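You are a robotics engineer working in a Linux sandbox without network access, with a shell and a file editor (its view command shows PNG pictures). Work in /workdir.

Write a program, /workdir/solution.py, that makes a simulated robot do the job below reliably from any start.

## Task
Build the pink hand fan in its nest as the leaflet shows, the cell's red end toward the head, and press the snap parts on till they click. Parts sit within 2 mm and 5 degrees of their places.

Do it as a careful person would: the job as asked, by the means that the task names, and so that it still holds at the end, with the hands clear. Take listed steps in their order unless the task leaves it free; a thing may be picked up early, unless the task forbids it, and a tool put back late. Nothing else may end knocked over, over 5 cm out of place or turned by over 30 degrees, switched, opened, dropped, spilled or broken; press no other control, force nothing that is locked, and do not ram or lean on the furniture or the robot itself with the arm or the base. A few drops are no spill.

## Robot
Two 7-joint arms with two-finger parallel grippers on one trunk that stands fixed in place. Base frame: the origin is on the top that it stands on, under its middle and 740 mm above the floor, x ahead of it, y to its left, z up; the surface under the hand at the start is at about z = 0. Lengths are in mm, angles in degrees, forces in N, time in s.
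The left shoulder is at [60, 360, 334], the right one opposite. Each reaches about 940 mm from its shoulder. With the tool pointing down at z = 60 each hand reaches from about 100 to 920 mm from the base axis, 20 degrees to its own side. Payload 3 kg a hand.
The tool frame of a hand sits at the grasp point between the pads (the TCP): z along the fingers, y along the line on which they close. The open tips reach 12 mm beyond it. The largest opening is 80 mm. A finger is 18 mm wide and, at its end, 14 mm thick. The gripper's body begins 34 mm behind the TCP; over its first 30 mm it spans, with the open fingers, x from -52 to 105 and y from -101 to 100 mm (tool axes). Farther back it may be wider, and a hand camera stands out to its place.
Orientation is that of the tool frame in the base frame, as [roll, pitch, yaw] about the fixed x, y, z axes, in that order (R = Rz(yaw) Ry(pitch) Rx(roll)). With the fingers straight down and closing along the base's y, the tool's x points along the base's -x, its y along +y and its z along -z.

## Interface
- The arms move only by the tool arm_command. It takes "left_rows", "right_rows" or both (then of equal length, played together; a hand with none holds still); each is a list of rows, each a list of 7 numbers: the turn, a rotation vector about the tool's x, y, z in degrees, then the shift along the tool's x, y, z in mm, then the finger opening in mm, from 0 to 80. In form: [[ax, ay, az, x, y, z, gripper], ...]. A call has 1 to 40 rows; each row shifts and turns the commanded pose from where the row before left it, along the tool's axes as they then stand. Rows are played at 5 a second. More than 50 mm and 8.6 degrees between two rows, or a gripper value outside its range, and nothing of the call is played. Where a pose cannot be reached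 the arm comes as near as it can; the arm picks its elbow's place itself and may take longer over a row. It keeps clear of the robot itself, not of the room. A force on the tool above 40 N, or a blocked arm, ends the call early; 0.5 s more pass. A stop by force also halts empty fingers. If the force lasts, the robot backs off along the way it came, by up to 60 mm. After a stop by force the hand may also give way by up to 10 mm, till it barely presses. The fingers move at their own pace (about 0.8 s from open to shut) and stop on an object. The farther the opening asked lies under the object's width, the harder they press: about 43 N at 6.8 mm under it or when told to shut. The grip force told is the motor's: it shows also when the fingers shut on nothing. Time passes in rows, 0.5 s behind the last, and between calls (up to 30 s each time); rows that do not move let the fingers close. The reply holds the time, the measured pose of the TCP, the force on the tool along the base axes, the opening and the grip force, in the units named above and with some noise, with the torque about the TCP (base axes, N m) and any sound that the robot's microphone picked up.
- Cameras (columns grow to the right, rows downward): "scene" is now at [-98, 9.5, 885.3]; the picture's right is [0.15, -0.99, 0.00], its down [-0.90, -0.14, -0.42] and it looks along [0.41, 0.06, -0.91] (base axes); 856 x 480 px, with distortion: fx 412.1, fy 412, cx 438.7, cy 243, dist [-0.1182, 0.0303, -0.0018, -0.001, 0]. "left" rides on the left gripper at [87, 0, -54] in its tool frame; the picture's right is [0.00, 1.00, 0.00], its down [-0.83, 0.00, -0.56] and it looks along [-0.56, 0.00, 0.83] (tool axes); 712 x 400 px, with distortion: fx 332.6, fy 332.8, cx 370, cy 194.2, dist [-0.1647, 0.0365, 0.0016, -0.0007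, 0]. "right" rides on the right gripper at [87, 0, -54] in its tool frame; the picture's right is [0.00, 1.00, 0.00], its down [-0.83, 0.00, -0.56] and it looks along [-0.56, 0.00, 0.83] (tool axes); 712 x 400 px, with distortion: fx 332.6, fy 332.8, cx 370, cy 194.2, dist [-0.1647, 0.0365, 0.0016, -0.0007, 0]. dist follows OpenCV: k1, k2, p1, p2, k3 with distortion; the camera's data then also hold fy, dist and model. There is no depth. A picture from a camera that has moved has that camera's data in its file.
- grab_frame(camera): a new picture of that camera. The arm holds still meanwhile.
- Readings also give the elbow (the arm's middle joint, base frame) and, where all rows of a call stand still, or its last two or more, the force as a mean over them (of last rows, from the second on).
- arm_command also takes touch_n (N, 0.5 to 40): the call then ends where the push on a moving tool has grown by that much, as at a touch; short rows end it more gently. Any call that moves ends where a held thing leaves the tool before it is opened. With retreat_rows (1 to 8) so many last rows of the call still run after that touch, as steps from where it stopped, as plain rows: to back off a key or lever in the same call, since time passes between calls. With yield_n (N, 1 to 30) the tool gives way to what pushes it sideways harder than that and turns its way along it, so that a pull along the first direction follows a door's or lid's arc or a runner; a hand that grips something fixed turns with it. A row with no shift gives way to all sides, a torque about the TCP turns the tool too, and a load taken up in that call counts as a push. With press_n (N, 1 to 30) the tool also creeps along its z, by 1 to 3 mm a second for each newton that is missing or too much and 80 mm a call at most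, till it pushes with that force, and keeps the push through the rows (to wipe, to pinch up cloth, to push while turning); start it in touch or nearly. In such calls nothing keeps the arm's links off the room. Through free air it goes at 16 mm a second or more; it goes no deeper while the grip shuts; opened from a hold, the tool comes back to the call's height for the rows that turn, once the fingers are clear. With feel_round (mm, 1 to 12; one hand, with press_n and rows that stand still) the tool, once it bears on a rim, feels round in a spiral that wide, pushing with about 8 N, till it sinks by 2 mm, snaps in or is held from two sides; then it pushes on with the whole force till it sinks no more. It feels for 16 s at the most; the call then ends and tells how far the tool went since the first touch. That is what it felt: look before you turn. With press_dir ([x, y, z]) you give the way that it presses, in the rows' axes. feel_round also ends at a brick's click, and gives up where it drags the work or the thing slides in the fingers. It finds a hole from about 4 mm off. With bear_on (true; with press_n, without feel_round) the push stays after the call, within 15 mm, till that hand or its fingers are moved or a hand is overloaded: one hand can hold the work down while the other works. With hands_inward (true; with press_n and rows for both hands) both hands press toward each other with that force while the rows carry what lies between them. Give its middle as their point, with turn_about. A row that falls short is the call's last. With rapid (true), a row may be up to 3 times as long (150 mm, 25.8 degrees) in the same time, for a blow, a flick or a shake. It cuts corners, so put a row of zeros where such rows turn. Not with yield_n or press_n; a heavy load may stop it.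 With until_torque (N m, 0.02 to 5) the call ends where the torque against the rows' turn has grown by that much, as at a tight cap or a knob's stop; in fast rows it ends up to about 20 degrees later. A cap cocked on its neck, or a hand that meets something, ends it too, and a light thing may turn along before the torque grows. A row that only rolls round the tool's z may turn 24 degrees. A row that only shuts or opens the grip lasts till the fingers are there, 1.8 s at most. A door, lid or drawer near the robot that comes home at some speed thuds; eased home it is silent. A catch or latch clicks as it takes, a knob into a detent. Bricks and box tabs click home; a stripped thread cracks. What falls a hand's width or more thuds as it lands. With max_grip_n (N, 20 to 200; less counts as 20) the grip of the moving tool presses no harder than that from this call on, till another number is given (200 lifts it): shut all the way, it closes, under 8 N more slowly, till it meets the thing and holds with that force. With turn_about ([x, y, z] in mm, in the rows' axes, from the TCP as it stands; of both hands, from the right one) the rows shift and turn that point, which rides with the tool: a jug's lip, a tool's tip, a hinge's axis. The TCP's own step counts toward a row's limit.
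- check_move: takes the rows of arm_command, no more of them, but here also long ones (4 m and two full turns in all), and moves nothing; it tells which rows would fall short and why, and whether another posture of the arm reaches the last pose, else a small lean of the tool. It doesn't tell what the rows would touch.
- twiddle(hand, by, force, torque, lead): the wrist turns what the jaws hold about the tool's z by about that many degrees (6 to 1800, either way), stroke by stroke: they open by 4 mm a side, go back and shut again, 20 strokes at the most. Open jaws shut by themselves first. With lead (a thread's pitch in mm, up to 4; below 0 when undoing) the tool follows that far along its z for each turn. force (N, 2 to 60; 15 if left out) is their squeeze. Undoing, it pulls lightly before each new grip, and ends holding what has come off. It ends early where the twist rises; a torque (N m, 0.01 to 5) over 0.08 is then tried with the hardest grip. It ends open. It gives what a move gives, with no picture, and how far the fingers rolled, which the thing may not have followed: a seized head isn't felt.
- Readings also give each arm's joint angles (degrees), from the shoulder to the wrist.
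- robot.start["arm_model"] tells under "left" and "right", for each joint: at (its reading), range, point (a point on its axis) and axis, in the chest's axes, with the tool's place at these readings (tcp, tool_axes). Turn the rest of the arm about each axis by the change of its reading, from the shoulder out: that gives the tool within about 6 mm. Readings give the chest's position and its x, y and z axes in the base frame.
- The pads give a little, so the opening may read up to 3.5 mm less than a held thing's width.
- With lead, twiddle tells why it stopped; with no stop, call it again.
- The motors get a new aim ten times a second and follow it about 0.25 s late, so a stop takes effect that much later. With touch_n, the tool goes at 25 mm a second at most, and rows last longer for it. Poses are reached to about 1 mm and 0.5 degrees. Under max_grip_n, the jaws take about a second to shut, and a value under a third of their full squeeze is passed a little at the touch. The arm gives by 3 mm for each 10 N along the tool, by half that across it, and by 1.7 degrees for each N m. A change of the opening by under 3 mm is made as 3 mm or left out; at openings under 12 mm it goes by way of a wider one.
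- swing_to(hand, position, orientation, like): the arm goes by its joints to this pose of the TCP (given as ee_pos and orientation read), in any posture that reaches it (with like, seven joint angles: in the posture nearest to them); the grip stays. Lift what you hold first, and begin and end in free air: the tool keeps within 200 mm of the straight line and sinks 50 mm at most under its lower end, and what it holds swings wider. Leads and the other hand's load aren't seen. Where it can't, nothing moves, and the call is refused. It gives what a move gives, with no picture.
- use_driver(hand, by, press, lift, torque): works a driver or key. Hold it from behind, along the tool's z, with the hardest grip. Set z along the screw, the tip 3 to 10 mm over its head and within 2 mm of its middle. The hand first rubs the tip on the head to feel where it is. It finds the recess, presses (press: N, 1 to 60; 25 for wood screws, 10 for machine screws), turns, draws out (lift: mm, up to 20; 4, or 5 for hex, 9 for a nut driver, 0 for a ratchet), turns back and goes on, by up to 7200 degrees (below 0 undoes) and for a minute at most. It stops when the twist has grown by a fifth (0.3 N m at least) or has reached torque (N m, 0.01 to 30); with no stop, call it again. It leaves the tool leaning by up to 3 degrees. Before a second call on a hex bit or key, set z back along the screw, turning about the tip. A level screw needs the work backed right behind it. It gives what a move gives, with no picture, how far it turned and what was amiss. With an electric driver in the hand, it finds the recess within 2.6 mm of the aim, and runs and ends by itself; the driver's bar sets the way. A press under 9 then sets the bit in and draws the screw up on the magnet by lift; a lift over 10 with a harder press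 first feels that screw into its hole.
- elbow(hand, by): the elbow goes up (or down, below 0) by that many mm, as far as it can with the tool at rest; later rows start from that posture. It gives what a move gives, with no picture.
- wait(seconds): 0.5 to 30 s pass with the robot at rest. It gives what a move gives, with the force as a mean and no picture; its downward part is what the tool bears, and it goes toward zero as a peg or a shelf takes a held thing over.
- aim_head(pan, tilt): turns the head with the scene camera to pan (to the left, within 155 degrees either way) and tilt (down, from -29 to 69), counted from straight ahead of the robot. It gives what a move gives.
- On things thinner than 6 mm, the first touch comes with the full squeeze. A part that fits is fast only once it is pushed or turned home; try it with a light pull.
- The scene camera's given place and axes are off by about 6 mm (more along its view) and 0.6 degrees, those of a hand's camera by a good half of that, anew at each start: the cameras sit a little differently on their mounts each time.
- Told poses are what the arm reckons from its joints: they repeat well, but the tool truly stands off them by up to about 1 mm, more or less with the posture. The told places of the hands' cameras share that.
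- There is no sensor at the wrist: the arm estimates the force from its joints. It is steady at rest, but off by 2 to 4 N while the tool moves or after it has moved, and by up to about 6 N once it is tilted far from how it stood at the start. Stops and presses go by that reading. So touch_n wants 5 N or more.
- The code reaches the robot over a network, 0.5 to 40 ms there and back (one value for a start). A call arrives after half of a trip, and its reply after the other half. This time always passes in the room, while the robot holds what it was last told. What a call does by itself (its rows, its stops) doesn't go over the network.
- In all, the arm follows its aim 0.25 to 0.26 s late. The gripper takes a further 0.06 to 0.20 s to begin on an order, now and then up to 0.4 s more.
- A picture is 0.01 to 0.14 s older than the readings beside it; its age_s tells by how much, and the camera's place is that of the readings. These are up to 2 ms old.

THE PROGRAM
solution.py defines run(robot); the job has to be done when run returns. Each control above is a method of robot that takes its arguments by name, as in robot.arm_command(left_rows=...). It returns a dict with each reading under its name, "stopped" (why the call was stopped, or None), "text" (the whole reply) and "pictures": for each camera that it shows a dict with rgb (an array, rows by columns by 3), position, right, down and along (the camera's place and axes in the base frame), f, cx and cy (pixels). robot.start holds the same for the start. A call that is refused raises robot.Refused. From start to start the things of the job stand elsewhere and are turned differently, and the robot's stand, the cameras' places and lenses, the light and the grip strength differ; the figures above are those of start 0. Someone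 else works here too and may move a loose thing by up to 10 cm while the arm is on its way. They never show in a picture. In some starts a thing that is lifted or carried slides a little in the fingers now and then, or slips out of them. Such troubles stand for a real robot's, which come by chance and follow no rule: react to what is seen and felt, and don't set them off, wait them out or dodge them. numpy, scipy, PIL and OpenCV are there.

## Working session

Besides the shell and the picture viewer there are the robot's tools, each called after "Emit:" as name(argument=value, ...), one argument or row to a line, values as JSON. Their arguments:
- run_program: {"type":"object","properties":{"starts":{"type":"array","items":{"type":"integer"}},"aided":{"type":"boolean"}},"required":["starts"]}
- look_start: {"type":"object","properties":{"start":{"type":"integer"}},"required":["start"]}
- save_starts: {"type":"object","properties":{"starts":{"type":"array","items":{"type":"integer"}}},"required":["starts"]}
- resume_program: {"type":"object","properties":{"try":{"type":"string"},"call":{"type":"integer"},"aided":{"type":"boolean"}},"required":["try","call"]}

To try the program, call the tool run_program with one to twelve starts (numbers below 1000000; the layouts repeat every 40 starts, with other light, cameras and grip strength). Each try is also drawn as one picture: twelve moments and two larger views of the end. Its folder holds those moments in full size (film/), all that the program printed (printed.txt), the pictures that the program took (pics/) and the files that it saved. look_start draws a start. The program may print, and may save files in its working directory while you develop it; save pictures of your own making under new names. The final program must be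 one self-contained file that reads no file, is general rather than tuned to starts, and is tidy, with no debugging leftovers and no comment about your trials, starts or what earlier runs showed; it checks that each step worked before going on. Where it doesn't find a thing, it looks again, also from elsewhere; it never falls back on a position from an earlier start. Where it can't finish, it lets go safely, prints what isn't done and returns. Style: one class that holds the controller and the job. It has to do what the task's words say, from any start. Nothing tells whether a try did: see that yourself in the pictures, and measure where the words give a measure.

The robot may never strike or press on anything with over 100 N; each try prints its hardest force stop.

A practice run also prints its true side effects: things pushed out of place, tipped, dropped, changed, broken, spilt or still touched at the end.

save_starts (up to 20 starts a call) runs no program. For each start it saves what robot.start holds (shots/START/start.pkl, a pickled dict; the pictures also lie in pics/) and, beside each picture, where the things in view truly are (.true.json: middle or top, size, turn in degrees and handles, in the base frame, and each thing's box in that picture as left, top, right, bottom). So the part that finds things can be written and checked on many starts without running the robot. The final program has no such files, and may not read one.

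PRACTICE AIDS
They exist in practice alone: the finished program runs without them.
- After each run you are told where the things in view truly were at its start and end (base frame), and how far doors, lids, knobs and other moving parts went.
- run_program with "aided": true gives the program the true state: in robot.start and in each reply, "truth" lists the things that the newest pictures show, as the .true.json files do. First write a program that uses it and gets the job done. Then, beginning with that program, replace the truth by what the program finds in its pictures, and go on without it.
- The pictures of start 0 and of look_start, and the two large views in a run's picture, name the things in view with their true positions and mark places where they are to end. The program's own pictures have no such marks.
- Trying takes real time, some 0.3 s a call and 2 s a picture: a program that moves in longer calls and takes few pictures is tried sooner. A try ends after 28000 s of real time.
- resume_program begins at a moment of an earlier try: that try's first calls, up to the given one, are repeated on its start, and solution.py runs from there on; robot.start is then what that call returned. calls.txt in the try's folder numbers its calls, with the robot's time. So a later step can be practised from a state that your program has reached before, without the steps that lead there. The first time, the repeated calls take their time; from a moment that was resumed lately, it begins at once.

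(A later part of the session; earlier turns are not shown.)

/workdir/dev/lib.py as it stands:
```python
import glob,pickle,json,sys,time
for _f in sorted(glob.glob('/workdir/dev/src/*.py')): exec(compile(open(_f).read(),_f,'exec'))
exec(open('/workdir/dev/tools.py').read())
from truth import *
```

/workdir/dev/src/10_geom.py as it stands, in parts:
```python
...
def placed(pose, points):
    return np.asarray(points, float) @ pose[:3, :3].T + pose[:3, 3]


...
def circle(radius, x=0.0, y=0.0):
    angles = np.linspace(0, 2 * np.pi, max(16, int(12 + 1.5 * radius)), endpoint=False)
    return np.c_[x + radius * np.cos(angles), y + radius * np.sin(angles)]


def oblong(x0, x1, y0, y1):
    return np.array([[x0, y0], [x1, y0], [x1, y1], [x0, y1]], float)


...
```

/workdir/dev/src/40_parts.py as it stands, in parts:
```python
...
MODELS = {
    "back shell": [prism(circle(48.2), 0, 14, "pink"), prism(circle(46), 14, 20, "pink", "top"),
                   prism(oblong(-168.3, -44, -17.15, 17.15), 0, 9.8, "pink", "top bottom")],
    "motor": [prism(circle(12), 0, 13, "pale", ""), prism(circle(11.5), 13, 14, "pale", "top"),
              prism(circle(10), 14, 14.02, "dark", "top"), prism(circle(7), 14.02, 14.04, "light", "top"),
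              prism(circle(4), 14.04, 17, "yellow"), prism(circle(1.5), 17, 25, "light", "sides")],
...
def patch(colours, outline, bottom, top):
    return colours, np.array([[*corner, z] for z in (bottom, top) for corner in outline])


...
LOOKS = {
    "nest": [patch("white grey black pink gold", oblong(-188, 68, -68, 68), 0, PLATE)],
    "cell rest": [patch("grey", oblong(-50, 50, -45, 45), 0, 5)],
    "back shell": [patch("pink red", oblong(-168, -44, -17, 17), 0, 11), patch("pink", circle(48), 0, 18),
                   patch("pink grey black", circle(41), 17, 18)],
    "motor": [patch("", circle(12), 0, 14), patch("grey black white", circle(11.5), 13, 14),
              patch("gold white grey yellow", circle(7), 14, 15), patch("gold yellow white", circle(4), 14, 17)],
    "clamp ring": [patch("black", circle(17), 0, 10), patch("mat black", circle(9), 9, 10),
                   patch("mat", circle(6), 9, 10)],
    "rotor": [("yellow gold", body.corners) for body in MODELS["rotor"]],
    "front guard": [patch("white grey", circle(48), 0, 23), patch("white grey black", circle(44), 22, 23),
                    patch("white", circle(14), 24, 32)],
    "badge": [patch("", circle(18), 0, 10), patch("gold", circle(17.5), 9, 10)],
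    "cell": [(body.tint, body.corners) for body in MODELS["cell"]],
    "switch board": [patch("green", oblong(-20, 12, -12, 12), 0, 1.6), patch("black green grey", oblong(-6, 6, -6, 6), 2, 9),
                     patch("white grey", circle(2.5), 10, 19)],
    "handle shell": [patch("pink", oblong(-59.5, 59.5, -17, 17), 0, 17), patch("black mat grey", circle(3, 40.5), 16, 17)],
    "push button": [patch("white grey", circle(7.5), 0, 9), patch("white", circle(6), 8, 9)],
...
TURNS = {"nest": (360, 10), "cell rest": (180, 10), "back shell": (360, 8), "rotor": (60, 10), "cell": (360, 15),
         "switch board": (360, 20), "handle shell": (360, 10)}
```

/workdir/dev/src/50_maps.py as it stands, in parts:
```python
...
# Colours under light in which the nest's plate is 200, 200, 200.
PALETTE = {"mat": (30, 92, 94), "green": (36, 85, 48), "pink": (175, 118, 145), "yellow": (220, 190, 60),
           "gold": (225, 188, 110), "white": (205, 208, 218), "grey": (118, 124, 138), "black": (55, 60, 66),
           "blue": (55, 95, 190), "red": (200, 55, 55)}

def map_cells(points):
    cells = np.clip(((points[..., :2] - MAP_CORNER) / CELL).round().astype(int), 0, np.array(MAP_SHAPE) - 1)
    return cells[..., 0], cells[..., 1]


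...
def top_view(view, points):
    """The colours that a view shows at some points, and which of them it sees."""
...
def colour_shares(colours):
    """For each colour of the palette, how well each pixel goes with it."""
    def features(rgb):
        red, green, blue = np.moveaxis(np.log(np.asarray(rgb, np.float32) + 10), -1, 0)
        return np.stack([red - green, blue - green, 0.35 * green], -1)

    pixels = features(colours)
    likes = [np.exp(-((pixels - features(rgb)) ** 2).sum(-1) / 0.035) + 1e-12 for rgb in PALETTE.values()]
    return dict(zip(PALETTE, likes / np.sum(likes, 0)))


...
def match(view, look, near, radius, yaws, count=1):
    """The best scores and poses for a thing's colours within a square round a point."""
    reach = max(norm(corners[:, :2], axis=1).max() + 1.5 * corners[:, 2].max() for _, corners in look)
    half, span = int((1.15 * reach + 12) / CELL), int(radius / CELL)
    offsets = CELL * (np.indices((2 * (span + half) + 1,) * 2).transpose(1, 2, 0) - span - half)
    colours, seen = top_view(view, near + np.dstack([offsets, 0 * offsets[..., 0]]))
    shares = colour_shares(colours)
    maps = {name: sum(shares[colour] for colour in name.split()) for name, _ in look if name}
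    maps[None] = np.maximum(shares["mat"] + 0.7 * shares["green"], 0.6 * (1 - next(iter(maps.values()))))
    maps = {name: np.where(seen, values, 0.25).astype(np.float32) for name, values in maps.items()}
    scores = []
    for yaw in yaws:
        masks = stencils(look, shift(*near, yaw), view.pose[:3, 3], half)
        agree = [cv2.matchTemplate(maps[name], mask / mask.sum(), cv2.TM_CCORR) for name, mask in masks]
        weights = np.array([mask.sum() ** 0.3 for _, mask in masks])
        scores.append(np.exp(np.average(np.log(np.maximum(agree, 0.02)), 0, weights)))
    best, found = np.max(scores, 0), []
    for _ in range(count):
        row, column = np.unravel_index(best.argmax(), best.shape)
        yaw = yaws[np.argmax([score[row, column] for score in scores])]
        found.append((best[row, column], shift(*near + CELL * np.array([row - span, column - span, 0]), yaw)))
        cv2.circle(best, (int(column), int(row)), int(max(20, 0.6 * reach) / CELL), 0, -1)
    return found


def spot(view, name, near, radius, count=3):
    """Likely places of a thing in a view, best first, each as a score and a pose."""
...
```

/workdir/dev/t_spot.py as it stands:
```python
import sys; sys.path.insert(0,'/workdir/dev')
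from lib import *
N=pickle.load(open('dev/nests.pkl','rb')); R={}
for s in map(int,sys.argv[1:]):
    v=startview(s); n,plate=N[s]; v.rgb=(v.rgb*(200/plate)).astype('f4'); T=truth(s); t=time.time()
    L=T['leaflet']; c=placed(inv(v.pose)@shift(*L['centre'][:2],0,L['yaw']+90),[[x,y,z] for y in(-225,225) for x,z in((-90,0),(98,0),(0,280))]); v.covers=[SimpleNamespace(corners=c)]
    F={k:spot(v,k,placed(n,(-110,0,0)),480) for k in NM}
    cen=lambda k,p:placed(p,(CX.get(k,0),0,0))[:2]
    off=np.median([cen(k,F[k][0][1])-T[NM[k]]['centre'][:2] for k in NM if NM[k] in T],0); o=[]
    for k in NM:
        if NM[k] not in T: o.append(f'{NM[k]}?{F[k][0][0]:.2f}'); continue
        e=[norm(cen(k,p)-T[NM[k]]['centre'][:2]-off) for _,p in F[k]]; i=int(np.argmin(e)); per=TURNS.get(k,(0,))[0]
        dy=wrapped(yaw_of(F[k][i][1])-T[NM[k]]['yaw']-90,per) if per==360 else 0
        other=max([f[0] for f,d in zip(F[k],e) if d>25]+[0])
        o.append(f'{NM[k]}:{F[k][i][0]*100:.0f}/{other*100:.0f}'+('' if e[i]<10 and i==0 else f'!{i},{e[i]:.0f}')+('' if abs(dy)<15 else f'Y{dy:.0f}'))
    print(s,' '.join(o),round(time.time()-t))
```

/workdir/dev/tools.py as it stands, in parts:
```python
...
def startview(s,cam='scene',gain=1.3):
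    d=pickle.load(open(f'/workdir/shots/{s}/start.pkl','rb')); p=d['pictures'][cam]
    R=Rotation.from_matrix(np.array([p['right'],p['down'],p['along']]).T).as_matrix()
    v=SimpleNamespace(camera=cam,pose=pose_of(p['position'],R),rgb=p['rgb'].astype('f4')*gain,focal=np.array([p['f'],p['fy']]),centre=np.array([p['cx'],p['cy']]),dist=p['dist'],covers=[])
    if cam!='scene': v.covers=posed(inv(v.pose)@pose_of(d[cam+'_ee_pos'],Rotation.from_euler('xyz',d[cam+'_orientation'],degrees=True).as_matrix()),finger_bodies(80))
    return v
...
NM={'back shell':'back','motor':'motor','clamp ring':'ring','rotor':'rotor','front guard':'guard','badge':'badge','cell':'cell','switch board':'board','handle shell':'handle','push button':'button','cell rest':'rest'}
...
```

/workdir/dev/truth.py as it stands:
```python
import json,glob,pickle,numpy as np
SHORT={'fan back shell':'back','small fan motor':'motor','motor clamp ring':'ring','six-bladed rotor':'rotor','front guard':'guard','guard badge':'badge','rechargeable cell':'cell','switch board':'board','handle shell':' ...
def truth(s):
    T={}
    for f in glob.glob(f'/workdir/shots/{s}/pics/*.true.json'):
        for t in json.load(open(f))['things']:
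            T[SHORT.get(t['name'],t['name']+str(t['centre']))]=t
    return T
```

View /workdir/pics/a.png

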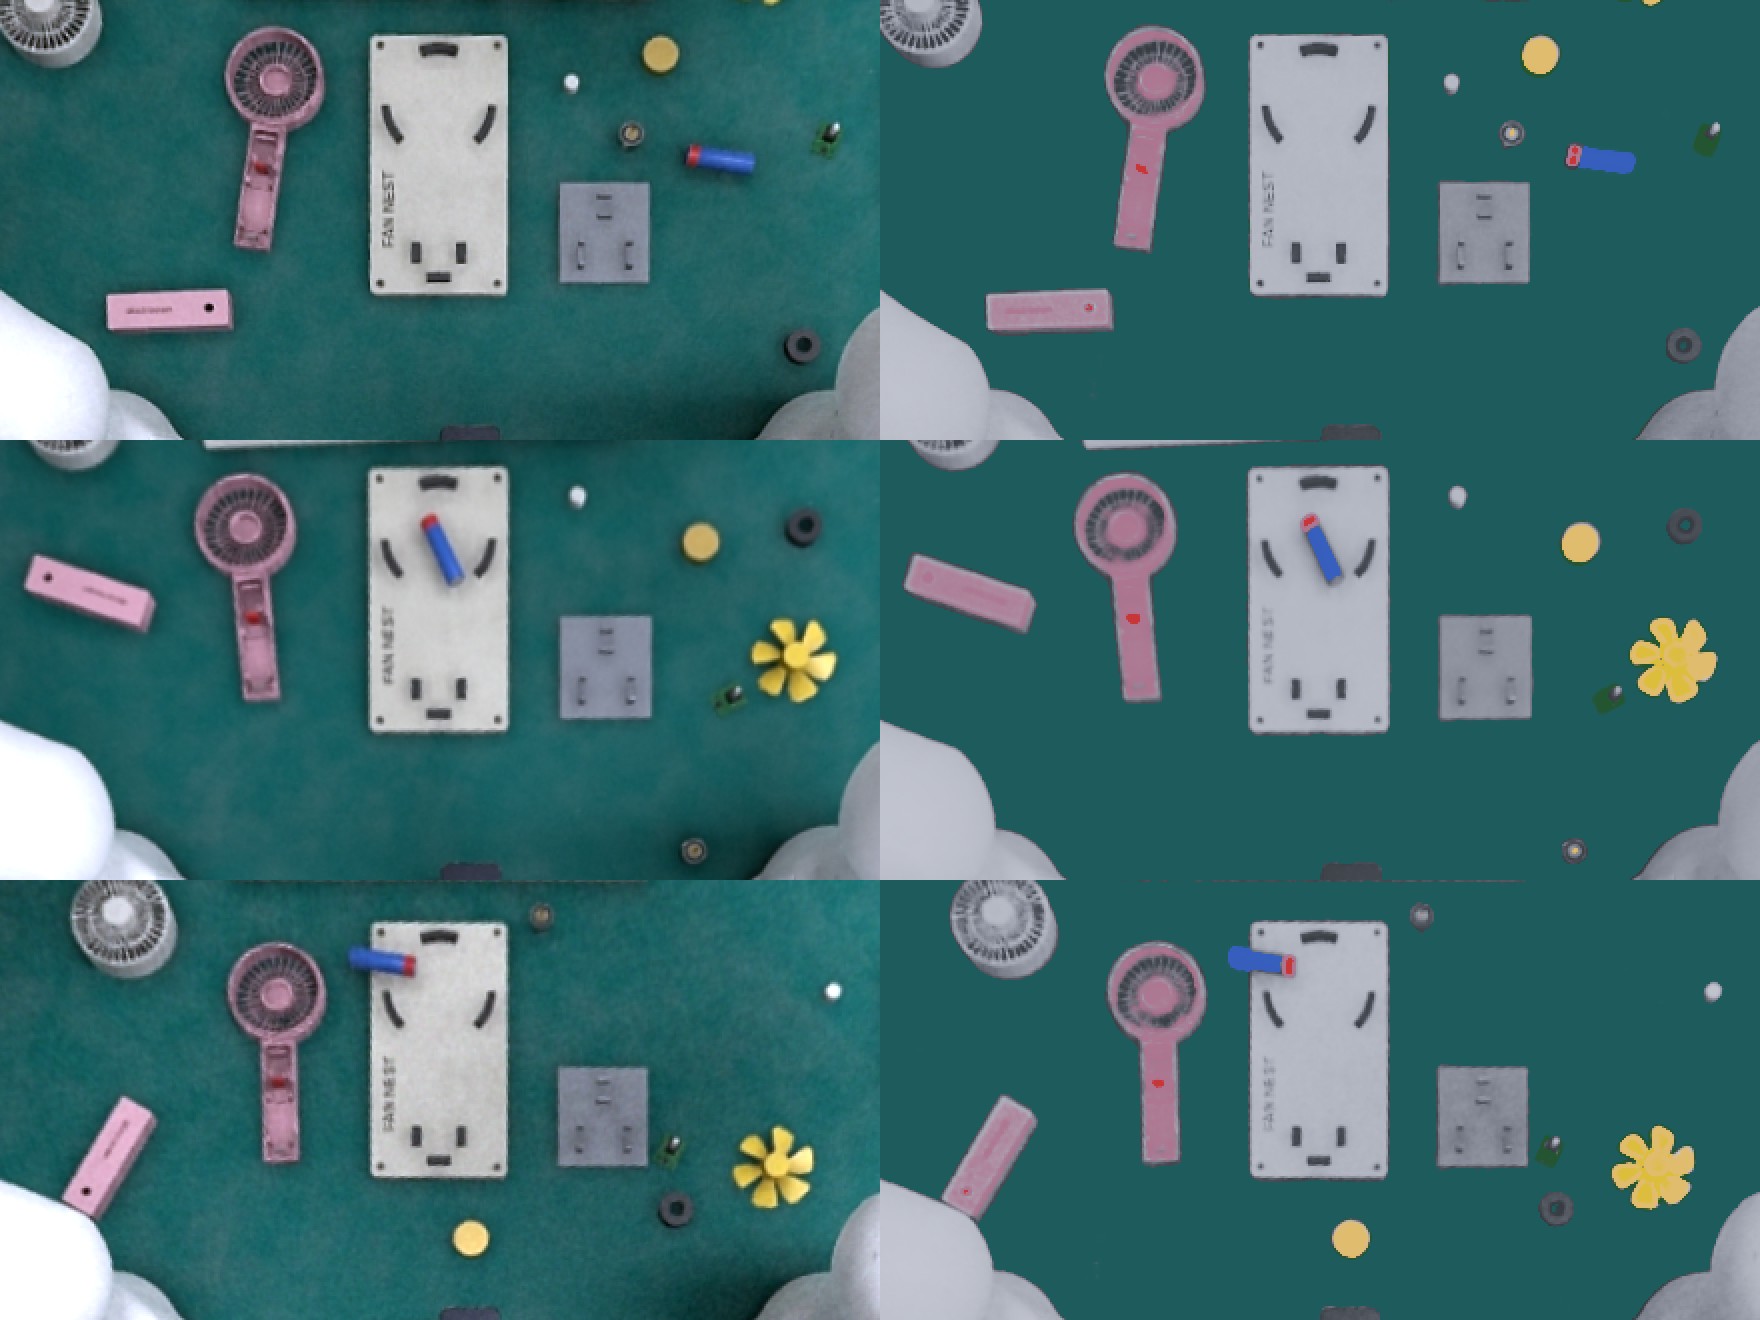

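```bash
cd /workdir; python - <<'E'
f='dev/src/50_maps.py'; s=open(f).read()
s=s.replace('''    maps[None] = np.maximum(shares["mat"] + 0.7 * shares["green"], 0.6 * (1 - next(iter(maps.values()))))
''','''    main = next(iter(maps))
    other = (0.4 if {"grey", "black"} & set(main.split()) else 0.85) * (1 - maps[main])
    maps[None] = np.maximum(shares["mat"] + 0.7 * shares["green"], other)
''')
s=s.replace('''        weights = np.array([mask.sum() ** 0.3 for _, mask in masks])
        scores.append(np.exp(np.average(np.log(np.maximum(agree, 0.02)), 0, weights)))
''','''        weights = [mask.sum() ** 0.3 for _, mask in masks[:-1]]
        scores.append(np.exp(np.average(np.log(np.maximum(agree[:-1], 0.02)), 0, weights)) * agree[-1])
''')
open(f,'w').write(s)
f='dev/src/40_parts.py'; s=open(f).read()
s=s.replace('''patch("pink", oblong(-59.5, 59.5, -17, 17), 0, 17), patch("black mat grey", circle(3, 40.5), 16, 17)''','''patch("pink", oblong(-59.5, 59.5, -17, 17), 0, 17)''').replace('"handle shell": (360, 10)','"handle shell": (180, 10)')
s=s.replace('''[patch("black", circle(17), 0, 10), patch("mat black", circle(9), 9, 10),
                   patch("mat", circle(6), 9, 10)]''','''[patch("black", circle(17), 0, 10), patch("mat black", circle(9), 9, 10)]''')
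s=s.replace('''[(body.tint, body.corners) for body in MODELS["cell"]]''','''[("blue", MODELS["cell"][0].corners), ("red pink", MODELS["cell"][1].corners)]''')
s=s.replace('''patch("grey", oblong(-50, 50, -45, 45), 0, 5)''','''patch("grey white", oblong(-50, 50, -45, 45), 0, 5)''')
s=s.replace('"pink": (175, 118, 145)','"pink": (185, 128, 155)')
open(f,'w').write(s)
f='dev/t_spot.py'; s=open(f).read()
s=s.replace("i=int(np.argmin(e))","i=0 if e[0]<10 else int(np.argmin(e))").replace("if d>25]","if d>40]")
open(f,'w').write(s)
E
sed -i 's/"pink": (175, 118, 145)/"pink": (185, 128, 155)/' dev/src/50_maps.py
export OMP_NUM_THREADS=1; (python dev/t_spot.py $(seq 0 2 39) > /tmp/a.txt & python dev/t_spot.py $(seq 1 2 39) > /tmp/b.txt; wait); sort -n /tmp/a.txt /tmp/b.txt | sed -E 's/(back|motor|ring|rotor|guard|badge|cell|board|handle|button|rest):/ /g'
```

```text
0  71/27  73/66  79/45  95/0  87/44  92/55  81/16Y179  70/0  64/63  71/45  79/70 4
1  27/30!1,191Y-131  89/68  82/44  94/0  36/50!1,479  91/56  89/21  18/25!2,609Y53  60/0  79/45  90/46 4
2  66/28  71/81!1,4  74/45  92/0  87/46  90/50  69/16  61/24Y-176  63/61 button?0.72 rest?0.84 4
3  74/28  70/76!1,3  73/45  95/0  85/48  94/54  61/18  77/24  63/63!1,3  74/40  88/63 4
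4  69/31  79/45  74/45  91/0  73/44  90/56  87/16  59/23  65/63 button?0.44 rest?0.82 4
5  46/46!0,126Y-162  75/70  85/0  96/0  49/48  90/52  82/16  69/20Y173  64/0  71/40  87/49 4
6  70/29  83/64  80/46  87/38  78/44!0,11  88/50 cell?0.16  72/24Y38  66/63!0,10  51/43  85/61 4
7  64/23  68/66  76/46  93/38  86/50  86/49  67/16  73/24  58/59!1,2  64/48  88/69 4
8  69/29  77/70  78/47  94/0  81/48  89/58  82/16  73/25  64/63  70/46  84/59 4
9  73/29  81/54  78/45  96/0  87/48!0,10  92/58  77/16  76/24  67/64  75/40  85/65 4
10  68/26  75/68  81/43  94/0  86/48  86/44  86/19  68/24Y-29  55/61!1,4  70/41  86/65 4
11  68/29  76/80!1,0  74/44  92/0  79/47  91/46  68/16  65/24Y45  62/61  72/38  88/63 4
12  71/25  76/69  80/47  93/0  85/47  89/36  92/16  74/24Y49  58/63!1,2  73/45 rest?0.83 4
13  70/31  94/62  75/44  92/0  56/48  91/49  70/16  71/0  62/60  77/57  87/52 4
14  72/33  84/66  43/44!2,336  92/0  81/43  93/60  86/16  83/0Y17  64/62  74/43  79/57 4
15  67/29  85/67  69/52  96/0  70/49  86/47  58/15!0,10  76/24  55/63!1,5  74/43 rest?0.84 4
16  68/26  80/57  90/47  94/0  86/48  87/48  72/15  76/0  64/62  64/45  84/67 4
17  73/30  96/78  80/40  93/0  86/46  94/55  61/16  63/0Y-37  65/64  78/58 rest?0.87 4
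18  66/26  73/88!1,0 ring?0.46  84/39  81/44  86/54  86/16  75/23  60/53  75/42  84/63 4
19  70/30  75/72  71/43  89/0  70/46  91/60  69/18  70/0Y-19  59/61!1,3  67/37  83/50 4
20  69/30  79/51  80/47  92/0  84/43  85/55  89/16  68/24Y167  65/61  43/44!1,3 rest?0.81 4
21  19/24!1,67Y-142  62/66!1,3  76/38  89/39  40/47!1,336  85/60  15/16!2,422Y166  44/0Y-81  27/33!1,246  75/36  85/50 4
22  70/34  73/76!1,1  78/46  89/0  87/46  90/54  80/16  67/20Y177  58/62!1,5  77/38 rest?0.86 4
23  36/28!1,5Y178  68/72!1,4  80/43  91/0  83/47  67/59  90/15  70/24Y-21  63/63!1,4  72/40  86/66 4
24  69/24  86/72  80/42  94/39  82/49  88/53  91/16  80/24  57/61!1,0  73/45  87/63 4
25  67/27  72/84!1,3  65/42  92/39  84/44  90/49  83/15  71/23  62/60  81/38  81/66 4
26  67/25  73/73  76/48  89/0  82/47  89/61  85/16Y-22  75/24Y15  57/63!1,3  70/42 rest?0.86 4
27  50/18 motor?0.69  81/45  96/39  40/51!2,358  89/55  67/16  66/0Y177 handle?0.56  76/41 rest?0.84 4
28  71/28  71/85!1,1  79/42  92/0  82/43  92/50  85/16  55/0  63/61  78/38 rest?0.83 4
29  74/28  72/69  81/44  95/0  84/47  94/55  74/16  58/0  58/65!1,4  68/38 rest?0.87 4
30  73/27 motor?0.72  81/42  94/0  64/47  91/48  84/16  65/24Y-169  52/62!1,3  75/41  85/51 4
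31  64/27  73/58  79/42  93/38  77/47  86/49  76/15  68/24Y27  60/63!1,7  63/47  81/59 4
32  67/29  74/59  56/45  95/38  86/45  91/50  75/16  61/24Y-170  65/62  61/47 rest?0.82 4
33  67/28  77/63  79/38  92/0  87/40  89/59  82/16  73/22  63/63!1,4  64/45  71/67 4
34  67/25  61/65!1,7  69/39  94/0  84/46  90/45  77/35  72/0  56/63!1,3  76/39 rest?0.80 3
35  67/30  82/57  79/46  89/39  85/47  85/47  78/16  75/24  61/60  64/47 rest?0.86 4
36  68/29  67/78!1,2  78/44  88/38  82/45  90/50  87/15  68/0  63/62 button?0.71  84/65 4
37  70/28  77/64  70/47  94/0  82/49  89/54  88/15  81/24  54/63!1,1  69/39  85/61 4
38  70/28  85/68  74/44  94/0  83/46  91/55  76/16Y-179  77/0  64/66!1,7  72/42  82/59 4
39  67/23  82/60  78/45  93/39  86/45  91/52  87/15  80/24  56/62!1,2  71/46 rest?0.85 4
```

```bash
cd /workdir; cat > dev/t.py <<'E'
import sys; sys.path.insert(0,'/workdir/dev')
from lib import *
N=pickle.load(open('dev/nests.pkl','rb')); A={}
for s in range(0,40,2):
    v=startview(s); n,plate=N[s]; v.rgb=(v.rgb*(200/plate)).astype('f4'); T=truth(s)
    off=spot(v,'rotor',[*T['rotor']['centre'][:2],0],40,1)[0][1][:3,3]-[*T['rotor']['centre'][:2],0]
    for k,rs,z in (('motor',(0,3,6,9,11),15),('push button',(0,3,6,9,11),9),('handle shell',(8,12),17),('clamp ring',(0,6,12,15),10),('front guard',(8,30,46),25),('cell rest',(10,),5),('cell',(2,),15)):
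        if NM[k] not in T or 'box' not in T[NM[k]]: continue
        p=spot(v,k,off+[*T[NM[k]]['centre'][:2],0],8,1)[0][1]
        A.setdefault(k,[]).append([top_view(v,placed(p,np.c_[circle(r),np.full(len(circle(r)),z)])[None])[0][0].mean(0) for r in rs])
for k,a in A.items():
    a=np.array(a); l=np.log(a+10); f=np.stack([l[...,0]-l[...,1],l[...,2]-l[...,1],l[...,1]],-1)
    print(k); [print('  ',np.median(a[:,i],0).round(),np.percentile(f[:,i],[10,50,90],axis=0).T.round(2).tolist()) for i in range(a.shape[1])]
E
python dev/t.py
```

```text
front guard
   [197. 200. 210.] [[-0.02, -0.01, -0.01], [0.04, 0.05, 0.05], [5.27, 5.35, 5.44]]
   [133. 135. 142.] [[-0.02, -0.02, -0.01], [0.04, 0.04, 0.05], [4.89, 4.98, 5.02]]
   [126. 138. 144.] [[-0.09, -0.07, -0.06], [0.04, 0.05, 0.05], [4.93, 4.99, 5.07]]
handle shell
   [207. 158. 185.] [[0.26, 0.26, 0.26], [0.15, 0.15, 0.15], [5.12, 5.12, 5.12]]
   [207. 159. 185.] [[0.25, 0.25, 0.25], [0.15, 0.15, 0.15], [5.13, 5.13, 5.13]]
clamp ring
   [13. 25. 24.] [[-0.54, -0.42, -0.3], [-0.06, -0.03, 0.0], [3.56, 3.56, 3.56]]
   [27. 36. 39.] [[-0.23, -0.22, -0.21], [0.04, 0.05, 0.07], [3.81, 3.83, 3.85]]
   [46. 60. 64.] [[-0.25, -0.21, -0.18], [0.05, 0.06, 0.08], [4.24, 4.24, 4.25]]
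   [45. 66. 70.] [[-0.35, -0.33, -0.3], [0.04, 0.05, 0.07], [4.33, 4.33, 4.34]]
cell
   [ 52.  95. 184.] [[-0.52, -0.5, -0.47], [0.6, 0.61, 0.62], [4.6, 4.65, 4.66]]
motor
   [119. 106.  77.] [[0.1, 0.11, 0.12], [-0.34, -0.29, -0.24], [4.75, 4.75, 4.76]]
   [128. 119. 100.] [[0.06, 0.07, 0.07], [-0.18, -0.16, -0.14], [4.83, 4.86, 4.89]]
   [105. 104.  97.] [[0.0, 0.01, 0.01], [-0.07, -0.06, -0.05], [4.68, 4.73, 4.79]]
   [70. 81. 79.] [[-0.15, -0.13, -0.1], [-0.03, -0.02, -0.01], [4.48, 4.51, 4.53]]
   [68. 90. 91.] [[-0.29, -0.25, -0.21], [0.01, 0.01, 0.01], [4.57, 4.6, 4.64]]
```

```bash
cd /workdir; python - <<'E'
f='dev/src/50_maps.py'; s=open(f).read()
a=s.index('PALETTE = {'); b=s.index('\n\n\ndef map_cells')
s=s[:a]+'''PALETTE = {"mat": [(30, 92, 94), (18, 55, 56)], "green": [(36, 85, 48)], "pink": [(205, 155, 183), (140, 96, 118)],
           "yellow": [(220, 190, 60)], "gold": [(225, 188, 110)], "brass": [(135, 120, 90)], "white": [(205, 208, 218)],
           "grey": [(118, 124, 136)], "black": [(52, 60, 65), (24, 27, 29)], "blue": [(55, 95, 190)], "red": [(200, 55, 55)]}'''+s[b:]
s=s.replace('''    likes = [np.exp(-((pixels - features(rgb)) ** 2).sum(-1) / 0.035) + 1e-12 for rgb in PALETTE.values()]
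''','''    likes = [sum(np.exp(-((pixels - shade) ** 2).sum(-1) / 0.03) for shade in features(shades)) + 1e-12
             for shades in PALETTE.values()]
''')
open(f,'w').write(s)
f='dev/src/40_parts.py'; s=open(f).read()
s=s.replace('''patch("grey black white", circle(11.5), 13, 14),
              patch("gold white grey yellow", circle(7), 14, 15), patch("gold yellow white", circle(4), 14, 17)]''','''patch("grey black brass white", circle(11.5), 13, 14),
              patch("grey black brass", circle(10), 13, 14), patch("", circle(7), 14, 15),
              patch("brass gold yellow", circle(4), 14, 17)]''')
s=s.replace('"white grey black pink gold"','"white grey black pink gold brass"').replace('patch("gold", circle(17.5)','patch("gold brass", circle(17.5)').replace('("yellow gold", body','("yellow gold brass", body')
open(f,'w').write(s)
E
export OMP_NUM_THREADS=1; (python dev/t_spot.py $(seq 0 2 39) > /tmp/a.txt & python dev/t_spot.py $(seq 1 2 39) > /tmp/b.txt; wait); sort -n /tmp/a.txt /tmp/b.txt | sed -E 's/(back|motor|ring|rotor|guard|badge|cell|board|handle|button|rest):/ /g; s/Y-?[0-9]+//g'
```

```text
0  81/32  86/41  82/47  96/0  86/43  97/57  83/16  62/22  79/69  69/45  80/70 5
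1  31/34!1,192  86/37  84/45  94/0  36/50!1,491  98/59  90/21  18/25!2,609  75/0  78/38  90/45 5
2  76/32  84/39  76/48  92/0  86/45  98/52  71/16  55/24  77/69 button?0.71 rest?0.84 5
3  82/32  92/39  76/47  95/0  84/47  98/56  64/20  68/24  78/68  73/40  89/65 5
4  79/35  71/41  79/46  90/0  72/43  97/59  88/16  49/23  80/69 button?0.38 rest?0.83 5
5  53/53!0,126  91/35  86/0  97/0  48/47  97/54  84/16  63/20  77/0  70/41  87/48 5
6  81/34  79/45  83/48  84/0  79/44!0,11  96/53 cell?0.16  66/24  81/70!0,10  49/44  87/62 5
7  74/28  87/37  79/48  95/38  84/49  94/52  68/16  68/24  74/66  61/49  87/69 5
8  78/33  74/39  81/49  95/0  79/47  96/61  83/16  66/25  78/69  67/47  84/60 4
9  81/32  83/36  80/47  97/0  86/47!0,10  97/60  78/16  66/24  81/69  74/40  85/66 5
10  77/31  81/36  83/45  95/0  85/47  95/45  88/21  62/24  74/66  66/42  86/66 4
11  78/34  79/42  77/46  91/40  78/47  98/49  69/16  58/25  77/66  71/37  88/64 5
12  80/30  88/40  83/49  95/0  83/46  97/37  94/16  67/24  77/69  71/46 rest?0.84 5
13  79/35  68/44  80/47  92/40  55/47  98/50  71/16  68/0  76/66  75/53  87/52 5
14  81/38  84/40  45/46!2,335  91/0  80/42  98/62  87/18  74/24  80/68  72/38  80/58 5
15  76/34  83/42  72/53  97/0  67/48  96/49  61/15  65/24  72/68  71/42 rest?0.84 5
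16  77/32  81/47  90/48  95/0  84/47  96/51  74/15  68/24  78/68  60/46  84/67 4
17  82/35  59/37  83/41  92/0  85/45  97/58  64/16  59/0  79/70  77/56 rest?0.87 4
18  76/31  83/46 ring?0.48  82/0  81/44  96/58  88/16  68/24  77/60  76/43  85/65 4
19  80/34  85/42  76/45  88/0  70/45  98/64  72/20  66/0  75/67  65/37  84/50 4
20  79/34  81/45  83/49  93/40  84/43  96/57  89/16  61/25  81/67  39/45!1,3 rest?0.82 4
21  29/29!0,66  77/47  81/41  89/41  39/46!1,336  97/63  15/16!2,422  34/0  39/44!1,244  74/37  85/49 4
22  79/39  82/40  82/48  88/0  85/45  97/57  82/17  60/24  76/67  76/37 rest?0.87 5
23  79/32  85/47  83/45  91/0  82/46  75/61  90/15  64/24  77/68  70/40  86/67 5
24  78/28  80/38  84/45  95/39  80/48  96/55  92/16  74/24  74/67  70/41  88/63 5
25  76/32  89/37  69/45  93/40  83/43  96/51  85/15  66/23  78/66  81/39  81/67 5
26  76/31  75/42  78/50  89/0  81/46  96/64  87/16  70/24  75/68  69/43 rest?0.86 5
27  58/20 motor?0.38  84/47  98/0  39/50!1,358  96/57  69/16  61/0 handle?0.64  74/42 rest?0.84 5
28  81/33  86/44  83/44  91/0  82/42  98/53  88/16  53/0  79/68  78/38 rest?0.84 5
29  83/31  91/37  84/46  96/0  83/46  99/57  75/16  56/0  77/71  65/39 rest?0.87 5
30  82/32 motor?0.38  84/45  95/0  64/45  98/51  86/16  60/24  68/67  74/42  86/52 5
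31  75/31  83/40  81/45  95/0  75/46  96/50  78/15  57/24  75/71  60/48  81/60 4
32  76/32  89/42  58/47  95/39  84/44  98/52  77/16  54/24  78/69  58/47 rest?0.82 4
33  79/32  86/43  81/38  93/0  86/40  98/62  83/16  69/24  77/72  60/46  72/67 5
34  75/30  83/39  72/41  96/0  82/45  98/46  79/40  63/24  73/69  73/39 rest?0.81 5
35  77/33  79/42  82/48  90/39  83/46  96/48  78/17  67/24  76/65  62/39 rest?0.86 5
36  78/34  53/41  81/46  86/38  81/44  98/52  89/15  57/24  78/68 button?0.70  85/66 4
37  79/33  91/41  72/45  95/0  80/48  97/56  89/15  77/24  73/69  66/39  85/61 4
38  80/33  84/40  77/46  95/0  82/46  98/59  78/16  71/0  79/74  70/40  83/60 5
39  78/29  86/37  80/47  94/39  85/45  97/56  88/15  65/24  75/71  68/46 rest?0.85 5
```

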